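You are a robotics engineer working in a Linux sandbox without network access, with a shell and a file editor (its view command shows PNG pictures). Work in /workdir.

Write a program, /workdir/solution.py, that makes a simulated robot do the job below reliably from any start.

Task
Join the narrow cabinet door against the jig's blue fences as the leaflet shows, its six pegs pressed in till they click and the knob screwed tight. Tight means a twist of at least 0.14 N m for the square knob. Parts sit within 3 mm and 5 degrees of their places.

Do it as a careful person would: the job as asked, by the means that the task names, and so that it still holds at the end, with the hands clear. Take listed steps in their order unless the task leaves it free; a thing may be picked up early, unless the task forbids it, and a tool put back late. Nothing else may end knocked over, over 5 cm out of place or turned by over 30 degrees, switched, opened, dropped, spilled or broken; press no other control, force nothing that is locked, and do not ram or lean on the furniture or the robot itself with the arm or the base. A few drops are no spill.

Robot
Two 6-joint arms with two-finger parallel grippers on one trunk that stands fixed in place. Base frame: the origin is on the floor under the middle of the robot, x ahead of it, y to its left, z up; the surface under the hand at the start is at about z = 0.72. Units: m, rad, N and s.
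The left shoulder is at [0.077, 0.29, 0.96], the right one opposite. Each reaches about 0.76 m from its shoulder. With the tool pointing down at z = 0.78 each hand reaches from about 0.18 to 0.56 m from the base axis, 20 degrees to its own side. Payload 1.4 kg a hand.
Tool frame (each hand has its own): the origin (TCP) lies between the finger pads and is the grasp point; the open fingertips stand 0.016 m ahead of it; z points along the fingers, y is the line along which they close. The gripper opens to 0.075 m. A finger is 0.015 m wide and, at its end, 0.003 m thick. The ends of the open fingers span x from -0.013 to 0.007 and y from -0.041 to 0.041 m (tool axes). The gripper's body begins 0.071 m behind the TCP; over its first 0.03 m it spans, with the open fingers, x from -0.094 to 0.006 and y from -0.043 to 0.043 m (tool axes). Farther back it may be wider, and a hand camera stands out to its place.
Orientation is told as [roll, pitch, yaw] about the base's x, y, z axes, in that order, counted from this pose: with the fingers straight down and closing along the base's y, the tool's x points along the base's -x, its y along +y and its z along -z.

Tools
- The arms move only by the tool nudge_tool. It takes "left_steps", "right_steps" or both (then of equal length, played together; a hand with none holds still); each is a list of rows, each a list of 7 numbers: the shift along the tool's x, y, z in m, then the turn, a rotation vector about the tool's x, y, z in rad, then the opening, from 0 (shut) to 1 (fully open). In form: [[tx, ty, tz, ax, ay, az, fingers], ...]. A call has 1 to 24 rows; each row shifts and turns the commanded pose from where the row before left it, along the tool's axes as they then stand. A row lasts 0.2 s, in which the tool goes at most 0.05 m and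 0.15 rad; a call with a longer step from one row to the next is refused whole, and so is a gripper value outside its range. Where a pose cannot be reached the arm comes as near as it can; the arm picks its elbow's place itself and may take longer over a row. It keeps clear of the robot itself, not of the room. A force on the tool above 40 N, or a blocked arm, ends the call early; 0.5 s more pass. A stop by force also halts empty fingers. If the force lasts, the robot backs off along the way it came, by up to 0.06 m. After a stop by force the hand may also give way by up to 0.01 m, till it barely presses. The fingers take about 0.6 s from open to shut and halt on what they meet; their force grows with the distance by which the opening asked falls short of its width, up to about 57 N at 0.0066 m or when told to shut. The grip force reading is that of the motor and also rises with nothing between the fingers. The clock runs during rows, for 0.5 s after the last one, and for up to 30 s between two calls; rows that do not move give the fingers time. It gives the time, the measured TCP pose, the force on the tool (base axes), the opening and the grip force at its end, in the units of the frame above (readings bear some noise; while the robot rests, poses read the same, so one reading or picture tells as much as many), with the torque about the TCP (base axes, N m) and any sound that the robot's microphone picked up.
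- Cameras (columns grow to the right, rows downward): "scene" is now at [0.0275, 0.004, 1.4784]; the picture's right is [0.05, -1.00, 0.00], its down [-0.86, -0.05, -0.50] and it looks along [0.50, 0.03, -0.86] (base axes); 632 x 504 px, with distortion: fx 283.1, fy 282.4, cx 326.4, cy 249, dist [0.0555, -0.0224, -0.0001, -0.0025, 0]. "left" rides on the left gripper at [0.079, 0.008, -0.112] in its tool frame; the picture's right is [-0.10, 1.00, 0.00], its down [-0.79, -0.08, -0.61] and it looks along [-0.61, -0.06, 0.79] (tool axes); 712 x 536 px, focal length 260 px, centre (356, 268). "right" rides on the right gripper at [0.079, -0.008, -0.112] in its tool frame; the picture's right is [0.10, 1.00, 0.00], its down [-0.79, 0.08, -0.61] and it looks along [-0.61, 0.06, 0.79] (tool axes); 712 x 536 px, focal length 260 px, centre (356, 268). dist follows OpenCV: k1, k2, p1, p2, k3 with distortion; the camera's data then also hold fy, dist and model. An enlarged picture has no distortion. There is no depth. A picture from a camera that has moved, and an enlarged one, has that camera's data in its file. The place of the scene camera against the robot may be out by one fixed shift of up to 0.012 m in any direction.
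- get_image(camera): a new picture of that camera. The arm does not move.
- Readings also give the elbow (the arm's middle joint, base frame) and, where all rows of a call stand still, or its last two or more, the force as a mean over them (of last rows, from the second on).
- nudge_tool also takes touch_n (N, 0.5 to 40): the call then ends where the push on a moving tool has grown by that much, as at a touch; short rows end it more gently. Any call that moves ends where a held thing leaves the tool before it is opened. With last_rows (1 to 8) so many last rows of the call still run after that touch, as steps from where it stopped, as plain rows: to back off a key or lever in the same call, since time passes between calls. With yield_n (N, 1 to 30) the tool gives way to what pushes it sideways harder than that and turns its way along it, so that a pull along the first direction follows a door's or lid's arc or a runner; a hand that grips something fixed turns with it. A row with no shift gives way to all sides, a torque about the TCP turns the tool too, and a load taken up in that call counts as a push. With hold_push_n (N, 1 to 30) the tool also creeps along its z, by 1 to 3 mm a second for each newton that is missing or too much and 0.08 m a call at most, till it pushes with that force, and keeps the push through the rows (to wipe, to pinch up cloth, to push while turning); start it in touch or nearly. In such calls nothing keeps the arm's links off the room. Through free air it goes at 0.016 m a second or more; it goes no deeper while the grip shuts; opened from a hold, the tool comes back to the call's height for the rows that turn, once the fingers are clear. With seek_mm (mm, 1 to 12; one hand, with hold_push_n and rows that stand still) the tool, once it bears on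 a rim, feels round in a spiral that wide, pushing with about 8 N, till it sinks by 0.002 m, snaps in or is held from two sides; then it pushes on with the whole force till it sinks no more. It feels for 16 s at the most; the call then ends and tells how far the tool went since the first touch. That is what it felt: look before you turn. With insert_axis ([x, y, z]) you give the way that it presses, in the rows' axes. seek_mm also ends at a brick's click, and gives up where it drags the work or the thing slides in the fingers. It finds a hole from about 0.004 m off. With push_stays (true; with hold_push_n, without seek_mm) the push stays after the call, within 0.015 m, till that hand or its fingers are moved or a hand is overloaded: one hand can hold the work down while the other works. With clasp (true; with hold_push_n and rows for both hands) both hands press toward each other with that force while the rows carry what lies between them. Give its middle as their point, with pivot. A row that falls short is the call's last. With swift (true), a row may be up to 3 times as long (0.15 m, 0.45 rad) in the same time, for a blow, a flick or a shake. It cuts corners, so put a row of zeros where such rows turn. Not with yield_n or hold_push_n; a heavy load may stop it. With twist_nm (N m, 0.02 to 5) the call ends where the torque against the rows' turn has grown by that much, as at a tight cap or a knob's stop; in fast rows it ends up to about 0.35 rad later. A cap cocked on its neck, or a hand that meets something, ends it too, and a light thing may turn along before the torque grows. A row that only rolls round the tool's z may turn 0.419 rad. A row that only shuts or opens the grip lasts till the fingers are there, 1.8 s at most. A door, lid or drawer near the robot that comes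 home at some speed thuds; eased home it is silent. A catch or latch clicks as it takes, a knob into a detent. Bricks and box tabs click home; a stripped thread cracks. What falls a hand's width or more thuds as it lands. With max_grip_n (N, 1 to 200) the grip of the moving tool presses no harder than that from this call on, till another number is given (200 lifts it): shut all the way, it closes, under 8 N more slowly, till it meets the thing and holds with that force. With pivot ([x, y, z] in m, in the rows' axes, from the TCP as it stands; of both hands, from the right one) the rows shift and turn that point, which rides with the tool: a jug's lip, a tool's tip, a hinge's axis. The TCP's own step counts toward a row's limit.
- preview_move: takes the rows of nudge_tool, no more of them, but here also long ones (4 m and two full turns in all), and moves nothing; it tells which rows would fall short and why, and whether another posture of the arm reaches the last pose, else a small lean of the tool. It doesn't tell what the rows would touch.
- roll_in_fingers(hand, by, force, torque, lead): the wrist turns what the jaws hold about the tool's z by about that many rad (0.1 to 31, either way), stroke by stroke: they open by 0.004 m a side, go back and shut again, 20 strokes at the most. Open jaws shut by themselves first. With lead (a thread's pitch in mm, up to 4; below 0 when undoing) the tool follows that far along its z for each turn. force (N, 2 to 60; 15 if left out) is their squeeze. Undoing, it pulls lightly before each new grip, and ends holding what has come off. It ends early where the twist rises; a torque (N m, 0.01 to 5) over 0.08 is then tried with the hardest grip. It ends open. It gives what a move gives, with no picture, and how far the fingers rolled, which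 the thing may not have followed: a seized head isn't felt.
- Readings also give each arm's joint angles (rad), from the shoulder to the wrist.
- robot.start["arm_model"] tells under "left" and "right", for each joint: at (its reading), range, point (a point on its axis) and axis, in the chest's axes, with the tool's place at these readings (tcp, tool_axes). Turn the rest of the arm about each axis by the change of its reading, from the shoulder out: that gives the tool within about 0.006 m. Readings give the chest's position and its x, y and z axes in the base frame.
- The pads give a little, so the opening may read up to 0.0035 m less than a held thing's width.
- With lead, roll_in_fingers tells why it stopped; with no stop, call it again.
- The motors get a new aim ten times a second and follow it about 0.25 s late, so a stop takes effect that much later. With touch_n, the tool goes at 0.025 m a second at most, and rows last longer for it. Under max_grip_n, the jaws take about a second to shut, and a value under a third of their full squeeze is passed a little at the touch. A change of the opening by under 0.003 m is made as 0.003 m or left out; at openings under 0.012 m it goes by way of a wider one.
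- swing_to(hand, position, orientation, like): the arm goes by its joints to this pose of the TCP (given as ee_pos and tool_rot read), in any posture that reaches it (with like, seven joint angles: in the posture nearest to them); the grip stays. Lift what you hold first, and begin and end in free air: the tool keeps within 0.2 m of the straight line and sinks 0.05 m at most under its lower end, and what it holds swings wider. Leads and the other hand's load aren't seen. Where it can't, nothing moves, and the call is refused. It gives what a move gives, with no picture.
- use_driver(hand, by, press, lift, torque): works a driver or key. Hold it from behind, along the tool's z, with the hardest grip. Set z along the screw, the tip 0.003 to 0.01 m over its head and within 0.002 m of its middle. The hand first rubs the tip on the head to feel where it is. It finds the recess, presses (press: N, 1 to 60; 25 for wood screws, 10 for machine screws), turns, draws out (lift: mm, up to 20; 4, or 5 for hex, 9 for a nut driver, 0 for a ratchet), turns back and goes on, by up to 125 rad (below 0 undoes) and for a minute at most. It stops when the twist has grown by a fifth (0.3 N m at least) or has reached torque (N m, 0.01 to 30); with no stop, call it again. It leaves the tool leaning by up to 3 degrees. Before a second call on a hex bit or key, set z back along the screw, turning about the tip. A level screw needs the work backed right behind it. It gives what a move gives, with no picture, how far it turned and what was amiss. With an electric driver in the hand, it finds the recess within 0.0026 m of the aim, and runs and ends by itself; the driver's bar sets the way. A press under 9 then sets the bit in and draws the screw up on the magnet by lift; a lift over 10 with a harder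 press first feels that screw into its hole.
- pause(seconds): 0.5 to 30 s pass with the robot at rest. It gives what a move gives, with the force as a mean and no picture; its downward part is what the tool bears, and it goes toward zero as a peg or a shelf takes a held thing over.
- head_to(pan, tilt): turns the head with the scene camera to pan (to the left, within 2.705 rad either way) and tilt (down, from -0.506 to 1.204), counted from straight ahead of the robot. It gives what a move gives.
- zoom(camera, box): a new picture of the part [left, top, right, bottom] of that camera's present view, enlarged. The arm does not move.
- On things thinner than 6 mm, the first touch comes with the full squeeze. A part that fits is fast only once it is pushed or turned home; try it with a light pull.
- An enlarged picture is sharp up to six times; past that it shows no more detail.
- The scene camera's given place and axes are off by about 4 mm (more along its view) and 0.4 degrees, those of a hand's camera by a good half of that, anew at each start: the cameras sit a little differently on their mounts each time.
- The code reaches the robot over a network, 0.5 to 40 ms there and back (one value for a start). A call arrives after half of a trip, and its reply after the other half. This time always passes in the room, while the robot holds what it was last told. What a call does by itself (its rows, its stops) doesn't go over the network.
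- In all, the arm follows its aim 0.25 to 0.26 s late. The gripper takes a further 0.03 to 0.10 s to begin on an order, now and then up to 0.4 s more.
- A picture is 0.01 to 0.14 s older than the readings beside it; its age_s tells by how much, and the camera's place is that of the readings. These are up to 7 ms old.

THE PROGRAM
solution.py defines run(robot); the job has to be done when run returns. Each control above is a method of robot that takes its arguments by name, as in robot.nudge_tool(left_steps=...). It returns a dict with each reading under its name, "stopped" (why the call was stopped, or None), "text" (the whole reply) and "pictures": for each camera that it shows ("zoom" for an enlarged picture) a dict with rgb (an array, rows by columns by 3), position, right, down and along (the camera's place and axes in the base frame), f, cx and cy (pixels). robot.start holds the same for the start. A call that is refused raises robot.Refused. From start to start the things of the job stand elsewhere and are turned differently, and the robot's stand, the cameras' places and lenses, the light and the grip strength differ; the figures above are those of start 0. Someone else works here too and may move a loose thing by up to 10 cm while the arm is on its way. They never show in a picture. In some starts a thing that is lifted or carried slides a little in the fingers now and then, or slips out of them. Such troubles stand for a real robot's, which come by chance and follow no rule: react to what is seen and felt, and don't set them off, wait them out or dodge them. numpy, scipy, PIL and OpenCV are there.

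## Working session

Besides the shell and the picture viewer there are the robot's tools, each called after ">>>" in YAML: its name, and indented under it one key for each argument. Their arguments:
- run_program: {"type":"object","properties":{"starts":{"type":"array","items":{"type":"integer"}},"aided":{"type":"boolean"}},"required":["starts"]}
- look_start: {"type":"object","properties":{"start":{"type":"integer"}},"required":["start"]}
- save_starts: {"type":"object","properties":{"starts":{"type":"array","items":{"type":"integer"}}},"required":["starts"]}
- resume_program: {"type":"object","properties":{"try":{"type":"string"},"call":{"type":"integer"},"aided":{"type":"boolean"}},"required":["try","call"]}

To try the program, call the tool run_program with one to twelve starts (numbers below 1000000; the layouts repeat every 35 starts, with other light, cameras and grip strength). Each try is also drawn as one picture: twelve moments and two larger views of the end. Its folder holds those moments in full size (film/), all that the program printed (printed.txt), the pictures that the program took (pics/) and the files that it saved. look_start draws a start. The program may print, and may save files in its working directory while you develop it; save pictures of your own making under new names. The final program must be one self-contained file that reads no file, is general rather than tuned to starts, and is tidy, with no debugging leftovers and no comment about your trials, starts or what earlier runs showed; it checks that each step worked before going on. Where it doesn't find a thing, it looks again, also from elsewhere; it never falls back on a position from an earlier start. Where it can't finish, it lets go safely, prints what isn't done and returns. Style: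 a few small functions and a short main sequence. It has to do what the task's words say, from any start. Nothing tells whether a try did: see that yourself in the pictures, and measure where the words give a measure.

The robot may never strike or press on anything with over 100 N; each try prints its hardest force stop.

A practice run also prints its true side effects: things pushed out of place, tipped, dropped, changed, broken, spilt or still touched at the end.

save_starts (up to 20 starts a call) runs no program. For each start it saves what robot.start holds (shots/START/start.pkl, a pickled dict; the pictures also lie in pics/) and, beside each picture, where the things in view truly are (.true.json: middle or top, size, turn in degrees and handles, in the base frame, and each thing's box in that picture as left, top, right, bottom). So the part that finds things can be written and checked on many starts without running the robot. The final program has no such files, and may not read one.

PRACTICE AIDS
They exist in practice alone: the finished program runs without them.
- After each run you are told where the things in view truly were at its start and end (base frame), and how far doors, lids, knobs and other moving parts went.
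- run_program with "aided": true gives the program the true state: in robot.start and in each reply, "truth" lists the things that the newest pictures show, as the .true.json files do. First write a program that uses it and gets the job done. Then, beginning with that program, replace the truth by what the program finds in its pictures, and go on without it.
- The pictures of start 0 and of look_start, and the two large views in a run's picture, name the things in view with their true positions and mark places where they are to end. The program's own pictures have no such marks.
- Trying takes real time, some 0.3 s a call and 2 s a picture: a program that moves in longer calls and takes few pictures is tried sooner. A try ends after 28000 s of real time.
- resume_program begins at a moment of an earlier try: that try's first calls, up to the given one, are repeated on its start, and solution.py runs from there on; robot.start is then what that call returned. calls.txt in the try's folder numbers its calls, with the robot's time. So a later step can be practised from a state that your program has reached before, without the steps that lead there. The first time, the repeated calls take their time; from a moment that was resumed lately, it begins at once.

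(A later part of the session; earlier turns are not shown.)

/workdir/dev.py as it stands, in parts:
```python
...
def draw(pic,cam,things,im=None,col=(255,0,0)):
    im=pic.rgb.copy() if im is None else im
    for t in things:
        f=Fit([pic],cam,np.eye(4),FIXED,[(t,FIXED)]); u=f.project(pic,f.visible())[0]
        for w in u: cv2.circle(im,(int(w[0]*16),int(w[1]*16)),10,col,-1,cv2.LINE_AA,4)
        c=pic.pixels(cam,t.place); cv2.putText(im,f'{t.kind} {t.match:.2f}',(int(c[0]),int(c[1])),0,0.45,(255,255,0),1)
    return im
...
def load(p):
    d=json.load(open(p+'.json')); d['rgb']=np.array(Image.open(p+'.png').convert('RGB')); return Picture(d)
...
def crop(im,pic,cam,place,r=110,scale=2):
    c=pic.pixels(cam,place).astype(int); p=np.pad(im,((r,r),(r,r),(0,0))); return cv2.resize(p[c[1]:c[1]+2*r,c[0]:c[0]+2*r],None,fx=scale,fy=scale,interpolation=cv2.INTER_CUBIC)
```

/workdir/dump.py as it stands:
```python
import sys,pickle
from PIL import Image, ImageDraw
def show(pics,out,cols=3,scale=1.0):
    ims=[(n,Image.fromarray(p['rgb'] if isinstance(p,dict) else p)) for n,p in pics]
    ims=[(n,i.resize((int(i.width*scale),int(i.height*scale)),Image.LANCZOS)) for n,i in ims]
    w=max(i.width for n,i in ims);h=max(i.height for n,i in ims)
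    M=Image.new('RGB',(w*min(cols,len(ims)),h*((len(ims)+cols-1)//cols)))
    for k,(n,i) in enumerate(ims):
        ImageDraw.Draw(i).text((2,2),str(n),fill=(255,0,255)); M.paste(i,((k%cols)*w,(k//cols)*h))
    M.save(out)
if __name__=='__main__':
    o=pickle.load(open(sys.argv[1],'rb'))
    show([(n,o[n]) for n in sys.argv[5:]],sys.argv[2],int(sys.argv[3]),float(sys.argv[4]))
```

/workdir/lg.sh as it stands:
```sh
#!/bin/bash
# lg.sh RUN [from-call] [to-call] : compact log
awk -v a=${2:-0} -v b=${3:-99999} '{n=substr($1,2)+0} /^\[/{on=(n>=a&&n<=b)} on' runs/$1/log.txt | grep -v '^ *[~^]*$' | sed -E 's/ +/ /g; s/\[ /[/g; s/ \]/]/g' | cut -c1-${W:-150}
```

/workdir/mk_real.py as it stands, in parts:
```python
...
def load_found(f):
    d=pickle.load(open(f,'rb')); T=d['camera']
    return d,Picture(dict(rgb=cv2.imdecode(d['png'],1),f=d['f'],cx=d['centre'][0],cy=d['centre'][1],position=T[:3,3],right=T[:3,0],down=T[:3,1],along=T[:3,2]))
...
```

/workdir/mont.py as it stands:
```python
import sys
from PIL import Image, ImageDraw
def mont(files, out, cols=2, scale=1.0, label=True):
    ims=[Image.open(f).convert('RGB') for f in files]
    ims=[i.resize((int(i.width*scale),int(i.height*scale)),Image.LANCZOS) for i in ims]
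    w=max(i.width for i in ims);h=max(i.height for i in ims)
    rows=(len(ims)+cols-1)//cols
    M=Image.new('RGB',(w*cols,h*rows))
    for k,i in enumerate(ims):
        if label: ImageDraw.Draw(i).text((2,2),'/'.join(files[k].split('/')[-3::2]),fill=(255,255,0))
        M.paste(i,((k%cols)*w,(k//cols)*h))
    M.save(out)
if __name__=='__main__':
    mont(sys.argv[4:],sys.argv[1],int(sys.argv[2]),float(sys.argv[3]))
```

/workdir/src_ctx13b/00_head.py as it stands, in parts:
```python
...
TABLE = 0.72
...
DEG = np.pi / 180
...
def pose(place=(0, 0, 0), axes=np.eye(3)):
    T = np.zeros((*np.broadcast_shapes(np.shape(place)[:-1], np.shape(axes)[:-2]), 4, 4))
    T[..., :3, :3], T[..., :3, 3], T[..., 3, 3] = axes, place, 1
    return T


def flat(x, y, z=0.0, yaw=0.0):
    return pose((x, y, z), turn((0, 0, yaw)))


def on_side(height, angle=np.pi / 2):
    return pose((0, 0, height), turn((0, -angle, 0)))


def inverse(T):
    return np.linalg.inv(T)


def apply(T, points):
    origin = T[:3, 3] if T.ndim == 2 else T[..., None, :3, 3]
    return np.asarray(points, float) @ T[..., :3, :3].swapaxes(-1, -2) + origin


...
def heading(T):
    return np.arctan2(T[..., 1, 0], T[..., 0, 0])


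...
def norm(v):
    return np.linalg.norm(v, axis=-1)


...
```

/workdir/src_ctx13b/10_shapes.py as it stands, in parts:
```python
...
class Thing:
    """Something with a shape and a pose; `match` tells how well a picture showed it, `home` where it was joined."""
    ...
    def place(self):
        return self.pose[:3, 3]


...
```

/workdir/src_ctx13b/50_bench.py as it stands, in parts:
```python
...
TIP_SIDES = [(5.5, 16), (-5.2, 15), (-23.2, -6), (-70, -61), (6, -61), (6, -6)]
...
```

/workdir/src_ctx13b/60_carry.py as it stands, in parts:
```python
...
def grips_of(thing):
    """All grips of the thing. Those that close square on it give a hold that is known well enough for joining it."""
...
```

```bash
cd /workdir && cat > t_k2.py <<'E'
from mk_real import *
import sys
ims=[]
for f in sys.argv[1:]:
    d,pic=load_found(f)
    things=[Thing(*t) for t in d['loose'] if t[0]=='knob']
    print(f,[t.place.round(3) for t in things],[ (k,T[:3,3].round(3)) for k,T in d['lost']])
    at=np.array((0.674,0.286,0.735))
    im=draw(pic,d['camera'],things)
    r=int(0.07*pic.f/norm(at-d['camera'][:3,3]))
    ims.append(np.vstack([cv2.resize(crop(x,pic,d['camera'],at,r,1),(450,450),interpolation=cv2.INTER_CUBIC) for x in (pic.rgb,im)]))
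cv2.imwrite('tmp/a.png',np.hstack(ims)[...,::-1])
E
python t_k2.py runs/050_start165/found186.pkl runs/050_start165/found198.pkl runs/050_start165/found208.pkl
```

```text
runs/050_start165/found186.pkl [array([0.67, 0.27, 0.76])] [('rail', array([0.39, 0.5 , 0.74])), ('peg', array([ 0.56, -0.07,  0.73])), ('peg', array([ 0.51, -0.1 ,  0.73])), ('peg', array([ 0.74, -0.24,  0.73])), ('peg', array([ 0.68, -0.11,  0.73])), ('peg', array([ 0.56, -0.16,  0.74])), ('peg', array([ 0.61, -0.17,  0.74])), ('knob', array([0.7 , 0.23, 0.75]))]
runs/050_start165/found198.pkl [array([0.67, 0.28, 0.76])] [('rail', array([0.39, 0.5 , 0.74])), ('peg', array([ 0.56, -0.07,  0.73])), ('peg', array([ 0.51, -0.1 ,  0.73])), ('peg', array([ 0.74, -0.24,  0.73])), ('peg', array([ 0.68, -0.11,  0.73])), ('peg', array([ 0.56, -0.16,  0.74])), ('peg', array([ 0.61, -0.17,  0.74])), ('knob', array([0.7 , 0.23, 0.75])), ('knob', array([0.67, 0.27, 0.76])), ('knob', array([0.67, 0.27, 0.76]))]
runs/050_start165/found208.pkl [array([0.68, 0.28, 0.76])] [('rail', array([0.39, 0.5 , 0.74])), ('peg', array([ 0.56, -0.07,  0.73])), ('peg', array([ 0.51, -0.1 ,  0.73])), ('peg', array([ 0.74, -0.24,  0.73])), ('peg', array([ 0.68, -0.11,  0.73])), ('peg', array([ 0.56, -0.16,  0.74])), ('peg', array([ 0.61, -0.17,  0.74])), ('knob', array([0.7 , 0.23, 0.75])), ('knob', array([0.67, 0.27, 0.76])), ('knob', array([0.67, 0.27, 0.76])), ('knob', array([0.67, 0.28, 0.76])), ('knob', array([0.67, 0.27, 0.76])), ('knob', array([0.67, 0.27, 0.76]))]
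```

View /workdir/tmp/a.png

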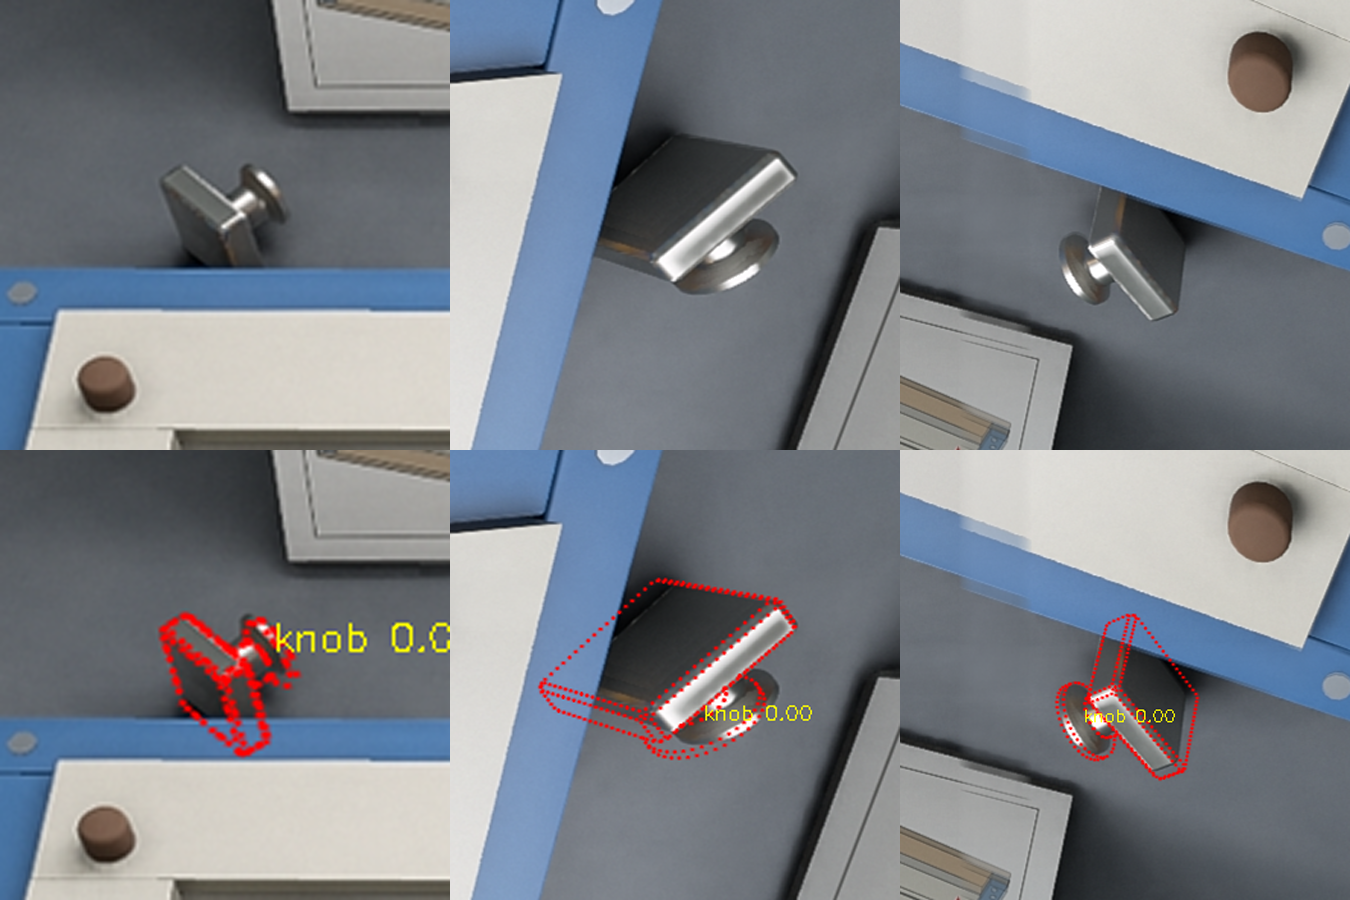

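```bash
cd /workdir && W=220 ./lg.sh 050_start174 1150 1420 | grep -v "press \|inspect\|offset door" | head -90
```

```text
[1151] depth peg 61 0 [0. -0.21 6.29] [0.8 -1.1 5.3]
[1156] clicked False [0. -0.4 11.5]
[1162] o153 look left 0.79 arm [1.3 0.5 -0.4 -0.1 -0. 0.1] peg 0.57 [0.1 -0.1 0.]
[1164] o154 look left 0.80 arm [-0.3 0.5 -0.1 0.3 0. 0.1] peg 0.77 [0.9 -0.1 0.]
[1164] proud 3.398 1.079
[1172] o155 look left 0.84 arm [-0.5 -0. 0.3 -0.1 0.1 0.1] peg 0.74 [0.2 0.1 0.]
[1181] grasp left peg [0.59 0.2 0.76] tilt 30 miss [0. -0.2 -0.3 0.1 1. -0.1] [-2.6 1.4 -0.2]
[1194] > heard: snap
[1194] clicked True [1.9 0.2 9.3]
[1197] DONE 11 1544
[1203] o157 look right 0.72 arm [0.1 1. 0.8 0. -0. 0.]
[1203] o158 peg 0.81 [-0.3 -1. 0. 0. 0. 0.8]
[1216] dragging [-5.12 -7.41 3.42] [2. 1. 7.1]
[1217] dragging [-2.75 -2.21 2.42] [3. 2.2 4.5]
[1218] drawn right peg 4 [-7. -12.12 0.] 52 [-2.84 -3.04 1.55] [-0.5 0.9 -0.6]
[1220] o159 look right 0.12 arm [0.3 -0. 0.5 0. -0. 0.]
[1220] o160 peg 0.76 [-2. -14.8 0. 0. 0. -2.6]
[1220] plan peg right 28.948 12.667
[1222] o161 look right 0.03 arm [-0.1 0. -0.2 -0. 0. -0.]
[1222] o162 peg 0.50 [125.9 -9.5 -2. -12.1 -89.4 12.]
[1222] TROUBLE draw_out < fetch < fit_in < set_peg < go_on < attempt Trouble("the peg can't be taken")
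[1230] o163 found, missing [] [('knob', 0.79, 0)]
[1234] o165 look right 0.72 arm [-2. 0.8 0.8 -0. -0.1 0.1]
[1234] o166 peg 0.82 [-0.3 -1.3 -0. 0. 0. 1.1]
[1272] dragging [-6.46 -1.7 -2.08] [4. 1.6 6.1]
[1273] dragging [-3.77 0.18 -3.29] [4.7 1.5 4.8]
[1274] drawn right peg 4 [-12.12 -7. 0.] 52 [-3.54 0.1 -4.2] [1.2 0.5 2.3]
[1276] o167 look right 0.68 arm [0.1 -0.6 -0.2 0.1 0. 0.]
[1276] o168 peg 0.82 [2.5 1.4 0. -0. 0. 7.8]
[1276] plan peg right 30.368 14.087
[1278] o169 look right 0.66 arm [-0.5 -1.5 -0.3 -0.1 0. -0.]
[1278] o170 peg 0.80 [0.6 1.6 0. -0. -0. 3.5]
[1290] o171 look right 0.64 arm [0.3 0.4 0.7 0. -0. 0.] peg 0.68 [-0.4 -0.5 -2.1]
[1305] grasp right peg [0.74 -0.22 0.73] tilt 45 miss [0.8 -0. -0.2 0. 0.1 2.3] [0.3 0.4 -1.]
[1307] TROUBLE lose < check_hold < pick < fetch < fit_in < set_peg < go_on < attempt Trouble('the peg has slipped out of the fingers')
[1315] o172 found, missing [] [('knob', 0.79, 0)]
[1316] TROUBLE draw_out < fetch < fit_in < set_peg < go_on < attempt Trouble("the peg can't be taken")
[1325] o175 look right 0.71 arm [-0.2 1.8 -1.8 0. 0.1 -0.]
[1331] o176 found, missing [] [('knob', 0.79, 0)]
[1331] TROUBLE draw_out < fetch < fit_in < set_peg < go_on < attempt Trouble("the peg can't be taken")
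[1338] o177 found, missing [] [('knob', 0.79, 0)]
[1339] TROUBLE draw_out < fetch < fit_in < set_peg < go_on < attempt Trouble("the peg can't be taken")
[1345] o179 found, missing [] [('knob', 0.79, 0)]
[1346] TROUBLE draw_out < fetch < fit_in < set_peg < go_on < attempt Trouble("the peg can't be taken")
[1355] o182 look right 0.71 arm [-0.3 2. -1.6 0. 0.1 0.]
[1361] o183 found, missing [] [('knob', 0.79, 0)]
[1361] TROUBLE draw_out < fetch < fit_in < set_peg < go_on < attempt Trouble("the peg can't be taken")
[1368] o184 found, missing [] [('knob', 0.79, 0)]
[1369] TROUBLE draw_out < fetch < fit_in < set_peg < go_on < attempt Trouble("the peg can't be taken")
[1375] o186 found, missing [] [('knob', 0.79, 0)]
[1376] TROUBLE draw_out < fetch < fit_in < set_peg < go_on < attempt Trouble("the peg can't be taken")
[1385] o189 look right 0.71 arm [-0.5 1.8 -1.4 0. 0.1 0.]
[1391] o190 found, missing [] [('knob', 0.79, 0)]
[1391] TROUBLE draw_out < fetch < fit_in < set_peg < go_on < attempt Trouble("the peg can't be taken")
[1398] o191 found, missing [] [('knob', 0.79, 0)]
[1399] TROUBLE draw_out < fetch < fit_in < set_peg < go_on < attempt Trouble("the peg can't be taken")
[1405] o193 found, missing [] [('knob', 0.79, 0)]
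[1406] TROUBLE draw_out < fetch < fit_in < set_peg < go_on < attempt Trouble("the peg can't be taken")
[1406] Traceback (most recent call last):
 File "solution.py", line 2428, in run
 stages(b,t0)
 File "solution.py", line 2407, in stages
 attempt(b,go_on); k=len(b.joined); log('DONE',k-1,round(time.time()-t0))
 File "solution.py", line 2309, in attempt
 raise Trouble(reason)
<run_path>.Trouble: the peg can't be taken
```

```bash
cd /workdir && d=runs/050_start174; python mont.py tmp/a.png 2 0.9 $d/o166_peg.jpg $d/o168_peg.jpg $d/o170_peg.jpg $d/o171_look.jpg; W=220 ./lg.sh 050_start174 1290 1308 | head -30; grep -n "found, missing" $d/log.txt | head -3;  python - <<'E'
import pickle,numpy as np
np.set_printoptions(precision=3,suppress=True)
import glob
for f in sorted(glob.glob('/workdir/runs/050_start174/found*.pkl'))[:6]:
    d=pickle.load(open(f,'rb')); print(f[-12:],d['call'],[(T[:3,3],T[:3,2].round(2)) for k,T in d['loose'] if k=='peg'][-6:])
E
```

```text
[1290] o171 look right 0.64 arm [0.3 0.4 0.7 0. -0. 0.] peg 0.68 [-0.4 -0.5 -2.1]
[1290] press [-1.7 -0.7 -8.6] flex [0. 0. 0.] [-2.2 0. -0.3] 
[1291] press [0.3 -0.4 -6.6] flex [0. 0. 0.] [3.8 1.2 -1.9] 
[1292] press [-2.8 -0.7 -10.7] flex [0. 0. 0.] [-2.2 -0.3 0.] 
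[1293] press [0.7 -0.1 -5.7] flex [0. 0. 0.] [3.5 0.2 -1.2] 
[1294] press [0.7 0.1 -5.7] flex [0. 0. 0.] [2.5 -0.1 -0.5] 
[1295] press [-0.4 0.1 -7.1] flex [0. 0. 0.] [2.4 0.4 -0.7] 
[1296] press [1.4 0.3 -2.6] flex [0. 0. 0.] [-1.2 0.2 0.1] 
[1297] press [0.4 0.2 -3.2] flex [0. 0. 0.] [-1.7 -0.6 0.9] 
[1298] press [0.1 0.3 -2.4] flex [0. 0. 0.] [-1.1 -0.1 0.4] 
[1299] press [-1.7 -0.3 -3.1] flex [0. 0. 0.] [0.9 0.5 -0.2] 
[1300] press [-4.5 -0.8 -4.2] flex [0. 0. 0.] [-2.1 -0.6 1.] 
[1301] press [-3.4 -0.5 -2.3] flex [0. 0. 0.] [2.8 -0.8 0.7] 
[1302] press [-2.3 -0.5 -1.] flex [0. 0. 0.] [2.9 0.6 -0.9] 
[1303] press [-1.8 -0.2 -0.2] flex [0. 0. 0.] [3.4 1. -1.4] 
[1304] press [-1.1 0.1 0.6] flex [0. 0. 0.] [2.3 -0.1 -1.] 
[1305] press [-0.8 0. 0.2] flex [0. 0. 0.] [0.3 0.4 -1.] 
[1305] grasp right peg [0.74 -0.22 0.73] tilt 45 miss [0.8 -0. -0.2 0. 0.1 2.3] [0.3 0.4 -1.]
[1307] TROUBLE lose < check_hold < pick < fetch < fit_in < set_peg < go_on < attempt Trouble('the peg has slipped out of the fingers')
1:[10] o1 found, missing [] [('rail', 0.83, 0), ('panel', 0.79, 0), ('panel', 0.76, 0), ('knob rail', 0.77, 0), ('knob', 0.79, 0)]
1046:[1230] o163 found, missing [] [('knob', 0.79, 0)]
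1124:[1315] o172 found, missing [] [('knob', 0.79, 0)]
found001.pkl 10 [(array([ 0.478, -0.291,  0.727]), array([0.49, 0.87, 0.  ])), (array([ 0.385, -0.158,  0.727]), array([0.98, 0.21, 0.  ])), (array([ 0.743, -0.197,  0.727]), array([-0.97,  0.23,  0.  ])), (array([ 0.504, -0.191,  0.727]), array([-0.19,  0.98,  0.  ])), (array([ 0.625, -0.341,  0.727]), array([0.67, 0.75, 0.  ])), (array([ 0.651, -0.22 ,  0.727]), array([-0.66, -0.75,  0.  ]))]
found163.pkl 1230 [(array([ 0.739, -0.216,  0.727]), array([-0.97,  0.23,  0.  ]))]
found172.pkl 1315 [(array([ 0.818, -0.282,  0.725]), array([ 0.,  0., -1.]))]
found176.pkl 1331 [(array([ 0.814, -0.282,  0.725]), array([ 0.,  0., -1.]))]
found177.pkl 1338 [(array([ 0.818, -0.282,  0.725]), array([ 0.,  0., -1.]))]
found179.pkl 1345 [(array([ 0.818, -0.282,  0.725]), array([ 0.,  0., -1.]))]
```

View /workdir/tmp/a.png

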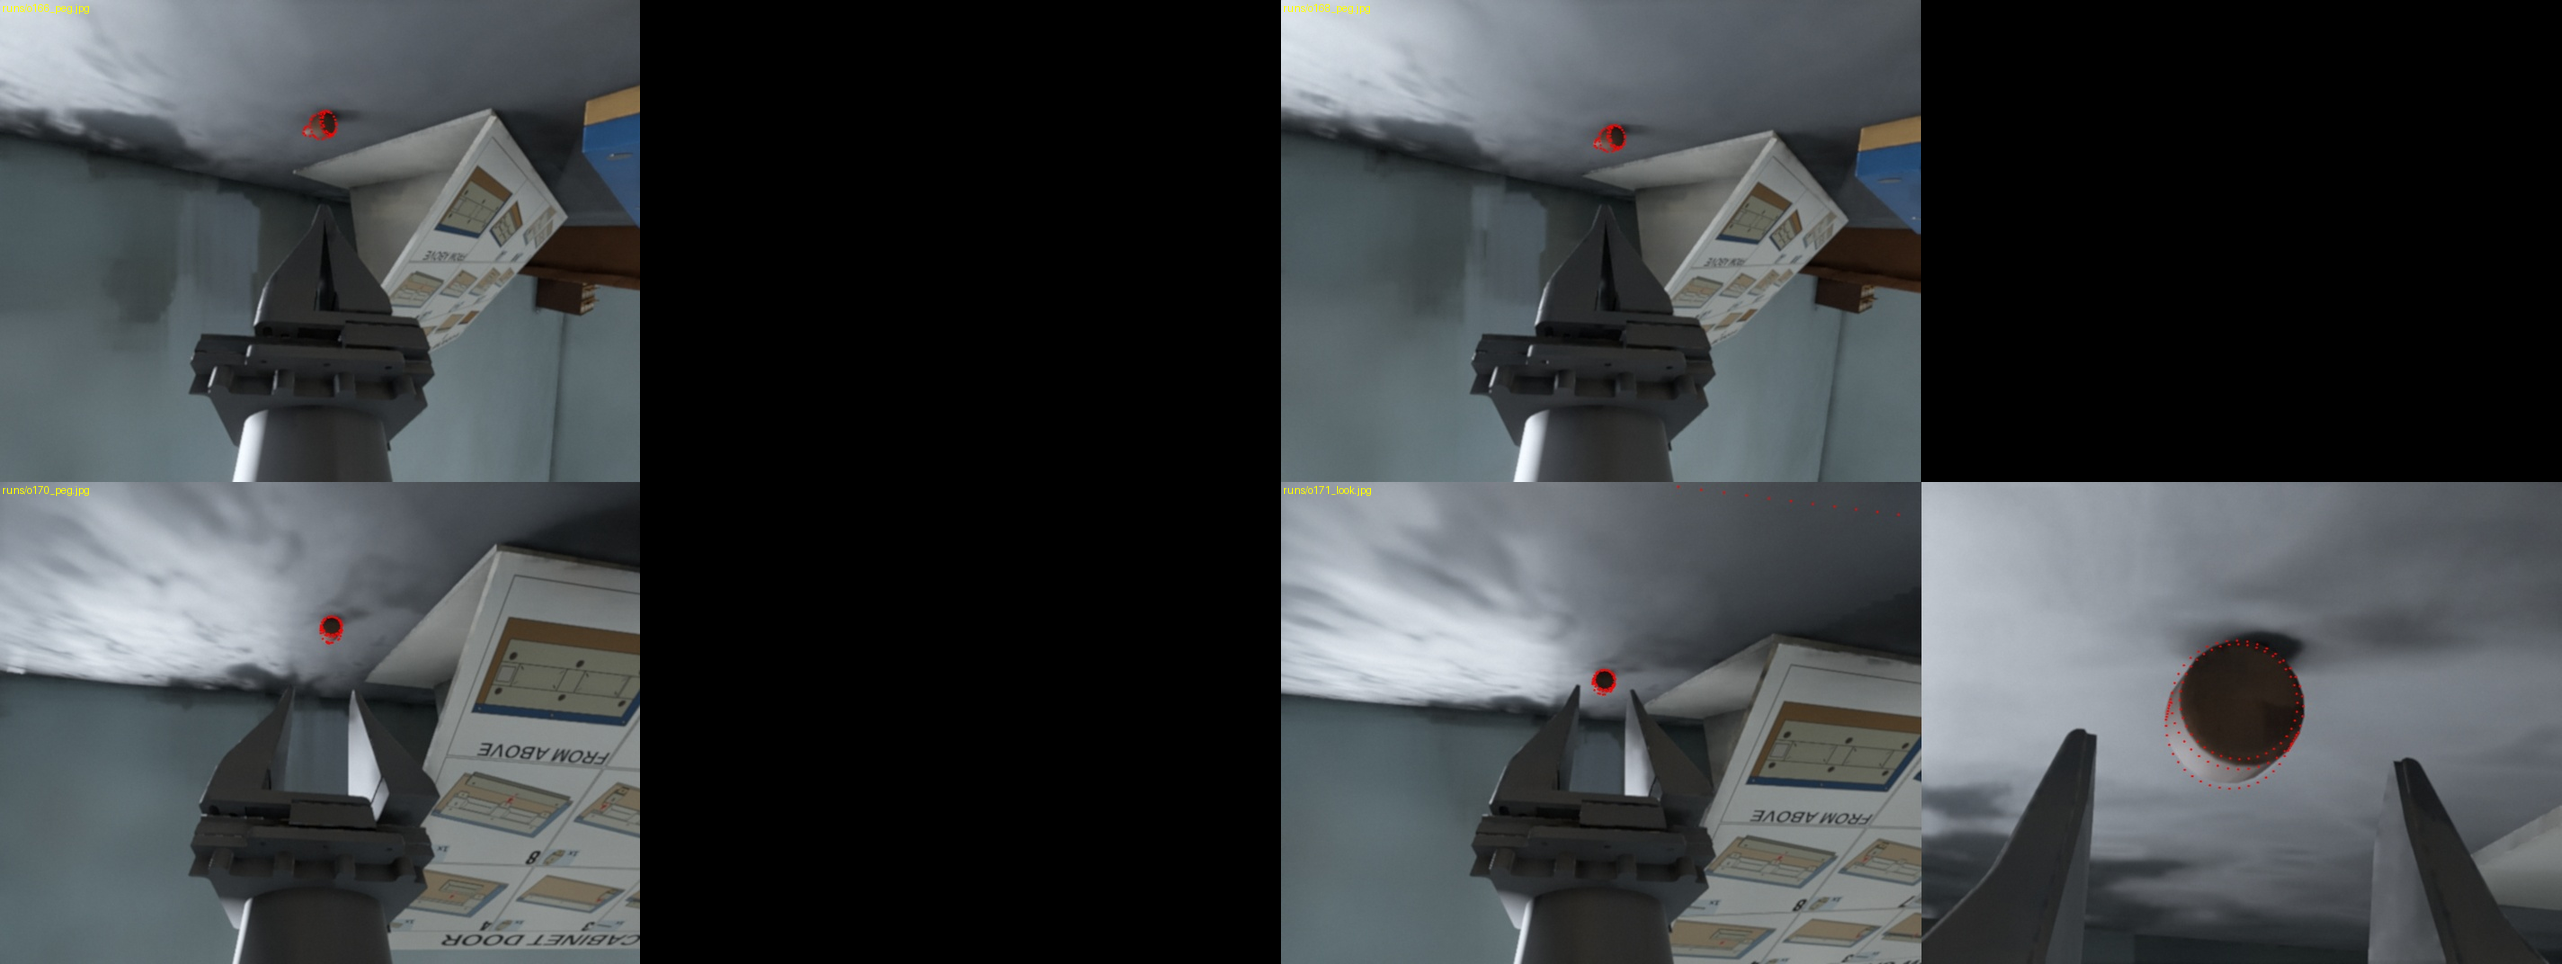

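```bash
cd /workdir && ls runs | sed 's/_.*//' | sort | uniq -c | tail -12; for r in 04[2-9] 050; do cat runs/${r}_*/log.txt; done | grep TROUBLE | sed -E 's/^\[[0-9]+\] TROUBLE //; s/ < (go_on|attempt).* ([A-Za-z]+\()/ \2/; s/send < _rec < play < //' | cut -c1-150 | sort | uniq -c | sort -rn | head -50
```

```text
      1 039
      1 040
     10 041
     12 042
     11 043
      7 044
      5 045
     12 046
     12 047
     12 048
      1 049
     12 050
     25 inspect < square_up < set_peg Trouble('the stile is not where it should be')
     24 draw_out < fetch < fit_in < set_peg Trouble("the peg can't be taken")
     15 lose < check_hold < pick < fetch < fit_in < set_peg Trouble('the peg has slipped out of the fingers')
     15 find_peg_again < find_again < pick < fetch < fit_in < set_peg Trouble('the peg is not where it was')
     12 find_again < pick < fetch < fit_in < set_knob < screw_knob Trouble('the knob is not where it was')
     11 peg_height < set_peg Trouble('the peg is not in its hole')
     10 draw_out < fetch < join Trouble("the stile can't be taken")
      9 search < any < fetch < fit_in < set_peg Trouble('no peg is in sight')
      7 move < stroke < screw_knob Trouble('the way is out of reach')
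      7 lose < follow < travel < bring_over < fit_in < set_peg Trouble('the peg has slipped out of the fingers')
      7 find_outline < find_peg_again < find_again < pick < fetch < fit_in < set_peg Trouble('the peg is not where it was')
      6 knob_height < stroke < screw_knob Trouble('the knob is not on its stud')
      6 close_on < pick < fetch < fit_in < set_peg Trouble("the fingers don't get round the peg")
      5 find_again < pick < fetch < join Trouble('the rail is not where it was')
      5 find_again < draw_out < fetch < join Trouble('the knob rail is not where it was')
      4 lose < follow < travel < put_down < join Trouble('the panel has slipped out of the fingers')
      4 lose < follow < travel < bring_over < fit_in < set_knob < screw_knob Trouble('the knob has slipped out of the fingers')
      4 fit_in < set_peg Trouble('the peg does not go into its place')
      4 find_peg_again < pick < fetch < run Trouble('the peg is not where it was')
      4 find_peg_again < pick < fetch < fit_in < set_peg Trouble('the peg is not where it was')
      4 find_peg_again < find_again < draw_out < fetch < fit_in < set_peg Trouble('the peg is not where it was')
      4 find_again < pick < fetch < join Trouble('the stile is not where it was')
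      4 find_again < come_beside < nudge_aside < slide_home < join Trouble('the rail is not where it was')
      4 easiest < come_beside < nudge_aside < slide_home < join Trouble('no hand gets there')
      3 lose < follow < rise < pick < fetch < join Trouble('the rail has slipped out of the fingers')
      3 find_again < pick < fetch < join Trouble('the panel is not where it was')
      3 fetch < fit_in < set_peg Trouble('the peg could not be brought into reach')
      3 draw_out < fetch < join Trouble("the knob rail can't be taken")
      2 travel < put_down < fetch < fit_in < set_peg Trouble('the place is out of reach')
      2 lose < follow < travel < put_down < fetch < fit_in < set_peg Trouble('the peg has slipped out of the fingers')
      2 inspect < slide_home < join Trouble('the rail is not where it should be')
      2 find_again < come_beside < push_forward < slide_home < join Trouble('the stile is not where it was')
      2 find_again < come_beside < push < push_forward < slide_home < join Trouble('the stile is not where it was')
      2 close_on < stroke < screw_knob Trouble('injected')
      2 bring_over < fit_in < set_knob < screw_knob Trouble('the knob rail is not where it was')
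      2 _answer < call < g < swing < park < use < travel < hover < pick < fetch < fit_in < set_peg Refused('it found no way there; nothing moved')
      1 travel < put_down < join Trouble('there is no free way')
      1 travel < hover < stroke < screw_knob Trouble('the hand was stopped on its way')
      1 travel < come_beside < push < push_forward < slide_home < join Trouble('the hand was stopped on its way')
      1 slide_home < join Trouble('the stile does not go home')
      1 set_peg Trouble('the peg does not go home')
      1 search < any < fetch < join Trouble('no stile is in sight')
      1 move < close_on < pick < fetch < fit_in < set_peg Trouble('the way is out of reach')
      1 lower < put_down < join Trouble('the hand met something on its way down')
      1 lower < put_down < fetch < run Trouble('the hand met something on its way down')
      1 lower < close_on < pick < fetch < join Trouble('the hand met something on its way down')
      1 lose < send < _rec < creep < fit_in < set_peg Trouble('the peg has slipped out of the fingers')
      1 lose < follow < travel < put_down < join Trouble('the stile has slipped out of the fingers')
      1 lose < follow < travel < put_down < join Trouble('the rail has slipped out of the fingers')
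      1 lose < ease < press < set_peg Trouble('the peg has slipped out of the fingers')
```

```bash
cd /workdir && for d in runs/04[2-9]_* runs/050_*; do grep -v "^ \|press " $d/log.txt | grep -B3 "lose < check_hold" | grep "grasp\|lose < check" | sed "s#^#$(basename $d) #" | cut -c1-170; done; cat runs/04[2-9]_*/log.txt runs/050_*/log.txt | grep -c "grasp .* peg"
```

```text
045_start18 [195] grasp right peg [ 0.69 -0.09  0.73] tilt 45 miss [-0.6 -0.2  0.4 -0.1  0.1  0.3] [0.3 0.2 0.6]
045_start18 [197] TROUBLE lose < check_hold < pick < fetch < run Trouble('the peg has slipped out of the fingers')
046_start105 [803] grasp right peg [ 0.61 -0.08  0.73] tilt 45 miss [-0.4  1.7  2.2  0.8  0.8  0.2] [ 0.9 -1.6  4.8]
046_start105 [806] TROUBLE lose < check_hold < pick < fetch < fit_in < set_peg < go_on < attempt Trouble('the peg has slipped out of the fingers')
046_start105 [1383] grasp right peg [ 0.65 -0.18  0.73] tilt 45 miss [-0.2 -0.1 -0.5 -0.2  0.5 -0.1] [-3.  -1.2  1.1]
046_start105 [1385] TROUBLE lose < check_hold < pick < fetch < fit_in < set_peg < go_on < attempt Trouble('the peg has slipped out of the fingers')
047_start120 [1662] grasp left peg [0.53 0.08 0.76] tilt 38 miss [ 0.1 -0.1  0.6  0.5  1.1  0.6] [-0.8  0.3 -0.1]
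047_start120 [1664] TROUBLE lose < check_hold < pick < fetch < fit_in < set_peg < go_on < attempt Trouble('the peg has slipped out of the fingers')
047_start120 [1701] grasp left peg [0.53 0.09 0.76] tilt 45 miss [ 0.2 -0.2  0.3  0.6  1.3  0.1] [-1.4  0.3  0.7]
047_start120 [1703] TROUBLE lose < check_hold < pick < fetch < fit_in < set_peg < go_on < attempt Trouble('the peg has slipped out of the fingers')
047_start120 [1728] grasp left peg [0.53 0.08 0.76] tilt 42 miss [-0.   0.3 -0.8  0.6  1.3  2.5] [-1.9  0.4  1.6]
047_start120 [1730] TROUBLE lose < check_hold < pick < fetch < fit_in < set_peg < go_on < attempt Trouble('the peg has slipped out of the fingers')
047_start120 [1759] grasp left peg [0.53 0.08 0.76] tilt 58 miss [-0.1 -0.1 -0.8  0.7  1.  -0.2] [-0.3 -0.6  0.9]
047_start120 [1761] TROUBLE lose < check_hold < pick < fetch < fit_in < set_peg < go_on < attempt Trouble('the peg has slipped out of the fingers')
047_start120 [1801] grasp left peg [0.53 0.08 0.76] tilt 25 miss [-0.2  0.2  0.4  0.5  0.6  0.7] [-0.1 -0.2  0.3]
047_start120 [1803] TROUBLE lose < check_hold < pick < fetch < fit_in < set_peg < go_on < attempt Trouble('the peg has slipped out of the fingers')
047_start120 [1838] grasp left peg [0.53 0.08 0.76] tilt 46 miss [-0.2  0.1  0.1  0.8  1.   0.3] [-1.3  1.3  0.6]
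047_start120 [1840] TROUBLE lose < check_hold < pick < fetch < fit_in < set_peg < go_on < attempt Trouble('the peg has slipped out of the fingers')
047_start120 [1871] grasp left peg [0.53 0.08 0.76] tilt 47 miss [-0.1  0.4  0.1  0.6  0.8  0. ] [-1.4  1.1  0.5]
047_start120 [1873] TROUBLE lose < check_hold < pick < fetch < fit_in < set_peg < go_on < attempt Trouble('the peg has slipped out of the fingers')
047_start120 [1915] grasp left peg [0.53 0.09 0.76] tilt 44 miss [ 0.1 -0.1 -0.4  0.7  1.1  0.4] [-0.8  1.4  0.6]
047_start120 [1917] TROUBLE lose < check_hold < pick < fetch < fit_in < set_peg < go_on < attempt Trouble('the peg has slipped out of the fingers')
047_start120 [1958] grasp left peg [0.53 0.08 0.76] tilt 53 miss [ 0.9 -0.2  0.2  0.3  0.9  0.1] [ 0.7 -0.6  0.3]
047_start120 [1960] TROUBLE lose < check_hold < pick < fetch < fit_in < set_peg < go_on < attempt Trouble('the peg has slipped out of the fingers')
047_start120 [1986] grasp left peg [0.53 0.08 0.76] tilt 54 miss [-0.1  0.2 -0.6  0.5  1.2 -0.1] [ 0.2 -1.1  0.8]
047_start120 [1988] TROUBLE lose < check_hold < pick < fetch < fit_in < set_peg < go_on < attempt Trouble('the peg has slipped out of the fingers')
047_start127 [1462] grasp right peg [ 0.71 -0.35  0.73] tilt 45 miss [-0.3 -0.1  1.6 -0.1  0.2 -1.9] [-2.7 -0.2  0.6]
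047_start127 [1464] TROUBLE lose < check_hold < pick < fetch < fit_in < set_peg < go_on < attempt Trouble('the peg has slipped out of the fingers')
047_start128 [1371] grasp right peg [ 0.68 -0.17  0.73] tilt 45 miss [-0.4  0.1 -0.3 -0.3  0.4 -2.1] [-1.9 -1.   0.5]
047_start128 [1373] TROUBLE lose < check_hold < pick < fetch < fit_in < set_peg < go_on < attempt Trouble('the peg has slipped out of the fingers')
050_start162 [274] grasp left rail [0.48 0.14 0.77] tilt 42 miss [-0.1  0.1 -0.   0.1  0.5 -0. ] [-0.9  1.8  0.9]
050_start162 [276] TROUBLE lose < check_hold < pick < fetch < join < go_on < attempt Trouble('the rail has slipped out of the fingers')
050_start174 [1305] grasp right peg [ 0.74 -0.22  0.73] tilt 45 miss [ 0.8 -0.  -0.2  0.   0.1  2.3] [ 0.3  0.4 -1. ]
050_start174 [1307] TROUBLE lose < check_hold < pick < fetch < fit_in < set_peg < go_on < attempt Trouble('the peg has slipped out of the fingers')
698
```

```bash
cd /workdir && cat runs/04[2-9]_*/log.txt runs/050_*/log.txt | grep "grasp .* peg" | grep "0.73\]" | sed -E 's/.*tilt (-?[0-9]+).*/\1/' | sort -n | uniq -c | tr '\n' ';'; cat > t_pad.py <<'E'
exec(open('dev.py').read())
peg=Thing('peg',flat(0,0,TABLE)@on_side(0.007))
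print(peg.pose[:3,2])
poly=np.array([(x,0,z) for x,z in TIP_SIDES])/1000
for g in grips_of(peg):
    if g.width==0.014 and g.square:
        T=peg.pose@g.hold
        P=apply(T,poly)
        xs=[]
        for a,b in zip(P,np.roll(P,1,0)):
            if (a[2]<0.727)!=(b[2]<0.727): xs.append(apply(inverse(peg.pose),a+(b-a)*(0.727-a[2])/(b[2]-a[2]))[2]*1000)
        tipz=apply(g.hold,poly)[:,2].min()*1000
        print('tilt',round(np.arcsin(-T[2,0])/DEG),'from head' if g.hold[2,2]<0 else 'from tip',np.sort(xs).round(1),'lowest along axis %.1f'%tipz,'floor %.1f'%((P[:,2].min()-TABLE)*1000), 'yaw',round(heading(T)/DEG))
E
python t_pad.py
```

```text
      3 -37;     37 -33;     74 -28;      1 -20;      1 -10;      2 0;     18 10;     52 20;     47 30;     37 40;     24 45;    104 50;     13 54;[-1.  0.  0.]
tilt -40 from head [-3.4 38.4] lowest along axis -4.1 floor 1.4 yaw 0
tilt -37 from head [-3.4 31.2] lowest along axis -3.5 floor 1.4 yaw 0
tilt -33 from head [-3.4 24.8] lowest along axis -3.8 floor 1.4 yaw 0
tilt -28 from head [-3.4 20.1] lowest along axis -4.1 floor 1.4 yaw 0
tilt -20 from head [-3.4 16. ] lowest along axis -4.4 floor 1.4 yaw 0
tilt -10 from head [-3.4 13.4] lowest along axis -4.1 floor 1.4 yaw 0
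tilt 0 from head [-3.4 11.4] lowest along axis -3.8 floor 1.4 yaw 0
tilt 10 from tip [-3.  10.2] lowest along axis -15.7 floor 1.4 yaw 0
tilt 20 from tip [-2.5  9.7] lowest along axis -27.2 floor 1.4 yaw 0
tilt 30 from tip [-2.1  9.3] lowest along axis -37.6 floor 1.4 yaw 0
tilt 40 from tip [-1.6  8.8] lowest along axis -46.6 floor 1.4 yaw 0
tilt 45 from tip [-1.7  8.9] lowest along axis -50.6 floor 1.4 yaw 0
tilt 50 from tip [-1.8  9. ] lowest along axis -54.1 floor 1.4 yaw 0
tilt 54 from tip [-2.1  9.3] lowest along axis -56.6 floor 1.4 yaw 0
tilt -40 from tip [-31.2  10.6] lowest along axis -96.0 floor 1.4 yaw 180
tilt -37 from tip [-24.   10.6] lowest along axis -96.0 floor 1.4 yaw 180
tilt -33 from tip [-17.6  10.6] lowest along axis -94.3 floor 1.4 yaw 180
tilt -28 from tip [-12.9  10.6] lowest along axis -91.5 floor 1.4 yaw 180
tilt -20 from tip [-8.8 10.6] lowest along axis -85.7 floor 1.4 yaw 180
tilt -10 from tip [-6.2 10.6] lowest along axis -76.4 floor 1.4 yaw 180
tilt 0 from head [-4.2 10.6] lowest along axis -65.0 floor 1.4 yaw 180
tilt 10 from head [-3.  10.2] lowest along axis -51.9 floor 1.4 yaw 180
tilt 20 from head [-2.5  9.7] lowest along axis -37.1 floor 1.4 yaw 180
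tilt 30 from head [-2.1  9.3] lowest along axis -21.0 floor 1.4 yaw 180
tilt 40 from head [-1.6  8.8] lowest along axis -4.4 floor 1.4 yaw 180
tilt 45 from head [-1.7  8.9] lowest along axis -3.9 floor 1.4 yaw 180
tilt 50 from head [-1.8  9. ] lowest along axis -4.1 floor 1.4 yaw 180
tilt 54 from head [-2.1  9.3] lowest along axis -4.3 floor 1.4 yaw 180
```

```bash
cd /workdir && python - <<'E'
import pickle,numpy as np,glob
np.set_printoptions(precision=3,suppress=True)
for run,call in (('045_start18',197),('046_start105',806),('046_start105',1385),('047_start127',1464),('047_start128',1373)):
    ds=[pickle.load(open(f,'rb')) for f in sorted(glob.glob(f'/workdir/runs/{run}/found*.pkl'))]
    d=[d for d in ds if d['call']>call]
    if not d: print(run,'none'); continue
    d=d[0]
    print(run,call,d['call'],[(T[:3,3],T[:3,2].round(2)) for k,T in d['loose'] if k=='peg'])
E
for a in "046_start105 780 806" "046_start105 1355 1385" "047_start127 1435 1464" "047_start128 1345 1373"; do W=170 ./lg.sh $a | grep -v "press "; echo; done
```

```text
045_start18 197 205 [(array([ 0.393, -0.267,  0.727]), array([ 1.  , -0.09,  0.  ])), (array([ 0.477, -0.19 ,  0.727]), array([ 0.67, -0.74,  0.  ])), (array([ 0.698, -0.138,  0.727]), array([-0.96, -0.29,  0.  ])), (array([ 0.494, -0.106,  0.727]), array([-0.98, -0.22,  0.  ])), (array([ 0.642, -0.241,  0.727]), array([-1.  , -0.01,  0.  ])), (array([ 0.644, -0.079,  0.727]), array([0.27, 0.96, 0.  ]))]
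046_start105 806 814 [(array([ 0.614, -0.1  ,  0.727]), array([ 0.98, -0.2 ,  0.  ])), (array([ 0.575, -0.087,  0.727]), array([0.76, 0.65, 0.  ])), (array([ 0.599, -0.18 ,  0.743]), array([0., 0., 1.]))]
046_start105 1385 1393 [(array([ 0.635, -0.174,  0.725]), array([ 0.,  0., -1.]))]
047_start127 1464 1472 [(array([ 0.648, -0.318,  0.725]), array([ 0.,  0., -1.]))]
047_start128 1373 1381 [(array([ 0.631, -0.209,  0.727]), array([ 0.71, -0.7 ,  0.  ])), (array([ 0.747, -0.17 ,  0.727]), array([0.25, 0.97, 0.  ]))]
[781] o128 look right 0.76 arm [0.4 -1.6 -0.5 -0.1 0. -0.1]
[781] o129 peg 0.65 [0.2 2.1 0. -0. 0. -0.9]
[790] o130 look right 0.71 arm [0.2 0.8 1.3 0. -0. -0.1] peg 0.42 [0.2 0.1 0.]
[803] grasp right peg [0.61 -0.08 0.73] tilt 45 miss [-0.4 1.7 2.2 0.8 0.8 0.2] [0.9 -1.6 4.8]
[806] TROUBLE lose < check_hold < pick < fetch < fit_in < set_peg < go_on < attempt Trouble('the peg has slipped out of the fingers')

[1355] o236 look right 0.91 arm [-0.3 0.1 0.2 -0. -0. 0.1]
[1355] o237 peg 0.88 [0.2 -0.6 0. 0. 0. -0.2]
[1361] drawn right peg False [24.25 14. 0.] 30 [-1.61 0.3 -1.34] [-4.3 -0.2 1.1]
[1363] o238 look right 0.83 arm [-0.2 -0.7 -0.2 -0. -0.1 -0.]
[1363] o239 peg 0.69 [-12.2 -7.5 2. 0. 0. 161.7]
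[1363] plan peg right 21.287 3.879
[1365] o240 look right 0.89 arm [0.5 -1.3 -0.2 0. -0.1 -0.]
[1365] o241 peg 0.52 [7.8 1.3 0. -0. -0. -15.2]
[1365] plan peg right 21.605 4.197
[1367] o242 look right 0.81 arm [-0.2 -0.2 0.3 -0. 0. -0.]
[1367] o243 peg 0.61 [-3.3 -3.4 0. -0. -0. -14.2]
[1373] o244 look right 0.84 arm [0.4 -0.5 -0.2 -0.1 0. -0.1] peg 0.43 [-0.3 -0.5 -0.1]
[1383] grasp right peg [0.65 -0.18 0.73] tilt 45 miss [-0.2 -0.1 -0.5 -0.2 0.5 -0.1] [-3. -1.2 1.1]
[1385] TROUBLE lose < check_hold < pick < fetch < fit_in < set_peg < go_on < attempt Trouble('the peg has slipped out of the fingers')

[1462] grasp right peg [0.71 -0.35 0.73] tilt 45 miss [-0.3 -0.1 1.6 -0.1 0.2 -1.9] [-2.7 -0.2 0.6]
[1464] TROUBLE lose < check_hold < pick < fetch < fit_in < set_peg < go_on < attempt Trouble('the peg has slipped out of the fingers')

[1345] o174 look left 0.81 arm [-0.5 -0.7 0.4 0.1 0. -0.] stile 0.91 [-0.2 -0.3 0.]
[1348] beside left 22 [-4.31 0.44 -0.54]
[1350] shift [9. 0.1 -0.6] err [-7.2 1.3 0.4] dq [-9. 18. -28.] q3 2.00 [-6.3 2.3 6.4]
[1350] pushed [-1.2 1.3 0.4 0.2 1.4 0.2] [-6.3 2.3 6.4]
[1354] o175 inspect stile 0.88 0.87 [-0.2 0.1 0.1]
[1354] offset door 0.745 [-0.56 -0.61] -0.087
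[1354] plan peg right 38.671 22.384
[1356] o176 look right 0.66 arm [-2.5 1.2 0.7 -0.1 0. 0.2]
[1356] o177 peg 0.92 [0.2 -1.5 0. 0. -0. -1.1]
[1362] o178 look right 0.60 arm [-0.1 -0.3 0.3 -0.1 -0. -0.1] peg 0.79 [0.1 0.5 2.1]
[1371] grasp right peg [0.68 -0.17 0.73] tilt 45 miss [-0.4 0.1 -0.3 -0.3 0.4 -2.1] [-1.9 -1. 0.5]
[1373] TROUBLE lose < check_hold < pick < fetch < fit_in < set_peg < go_on < attempt Trouble('the peg has slipped out of the fingers')
```

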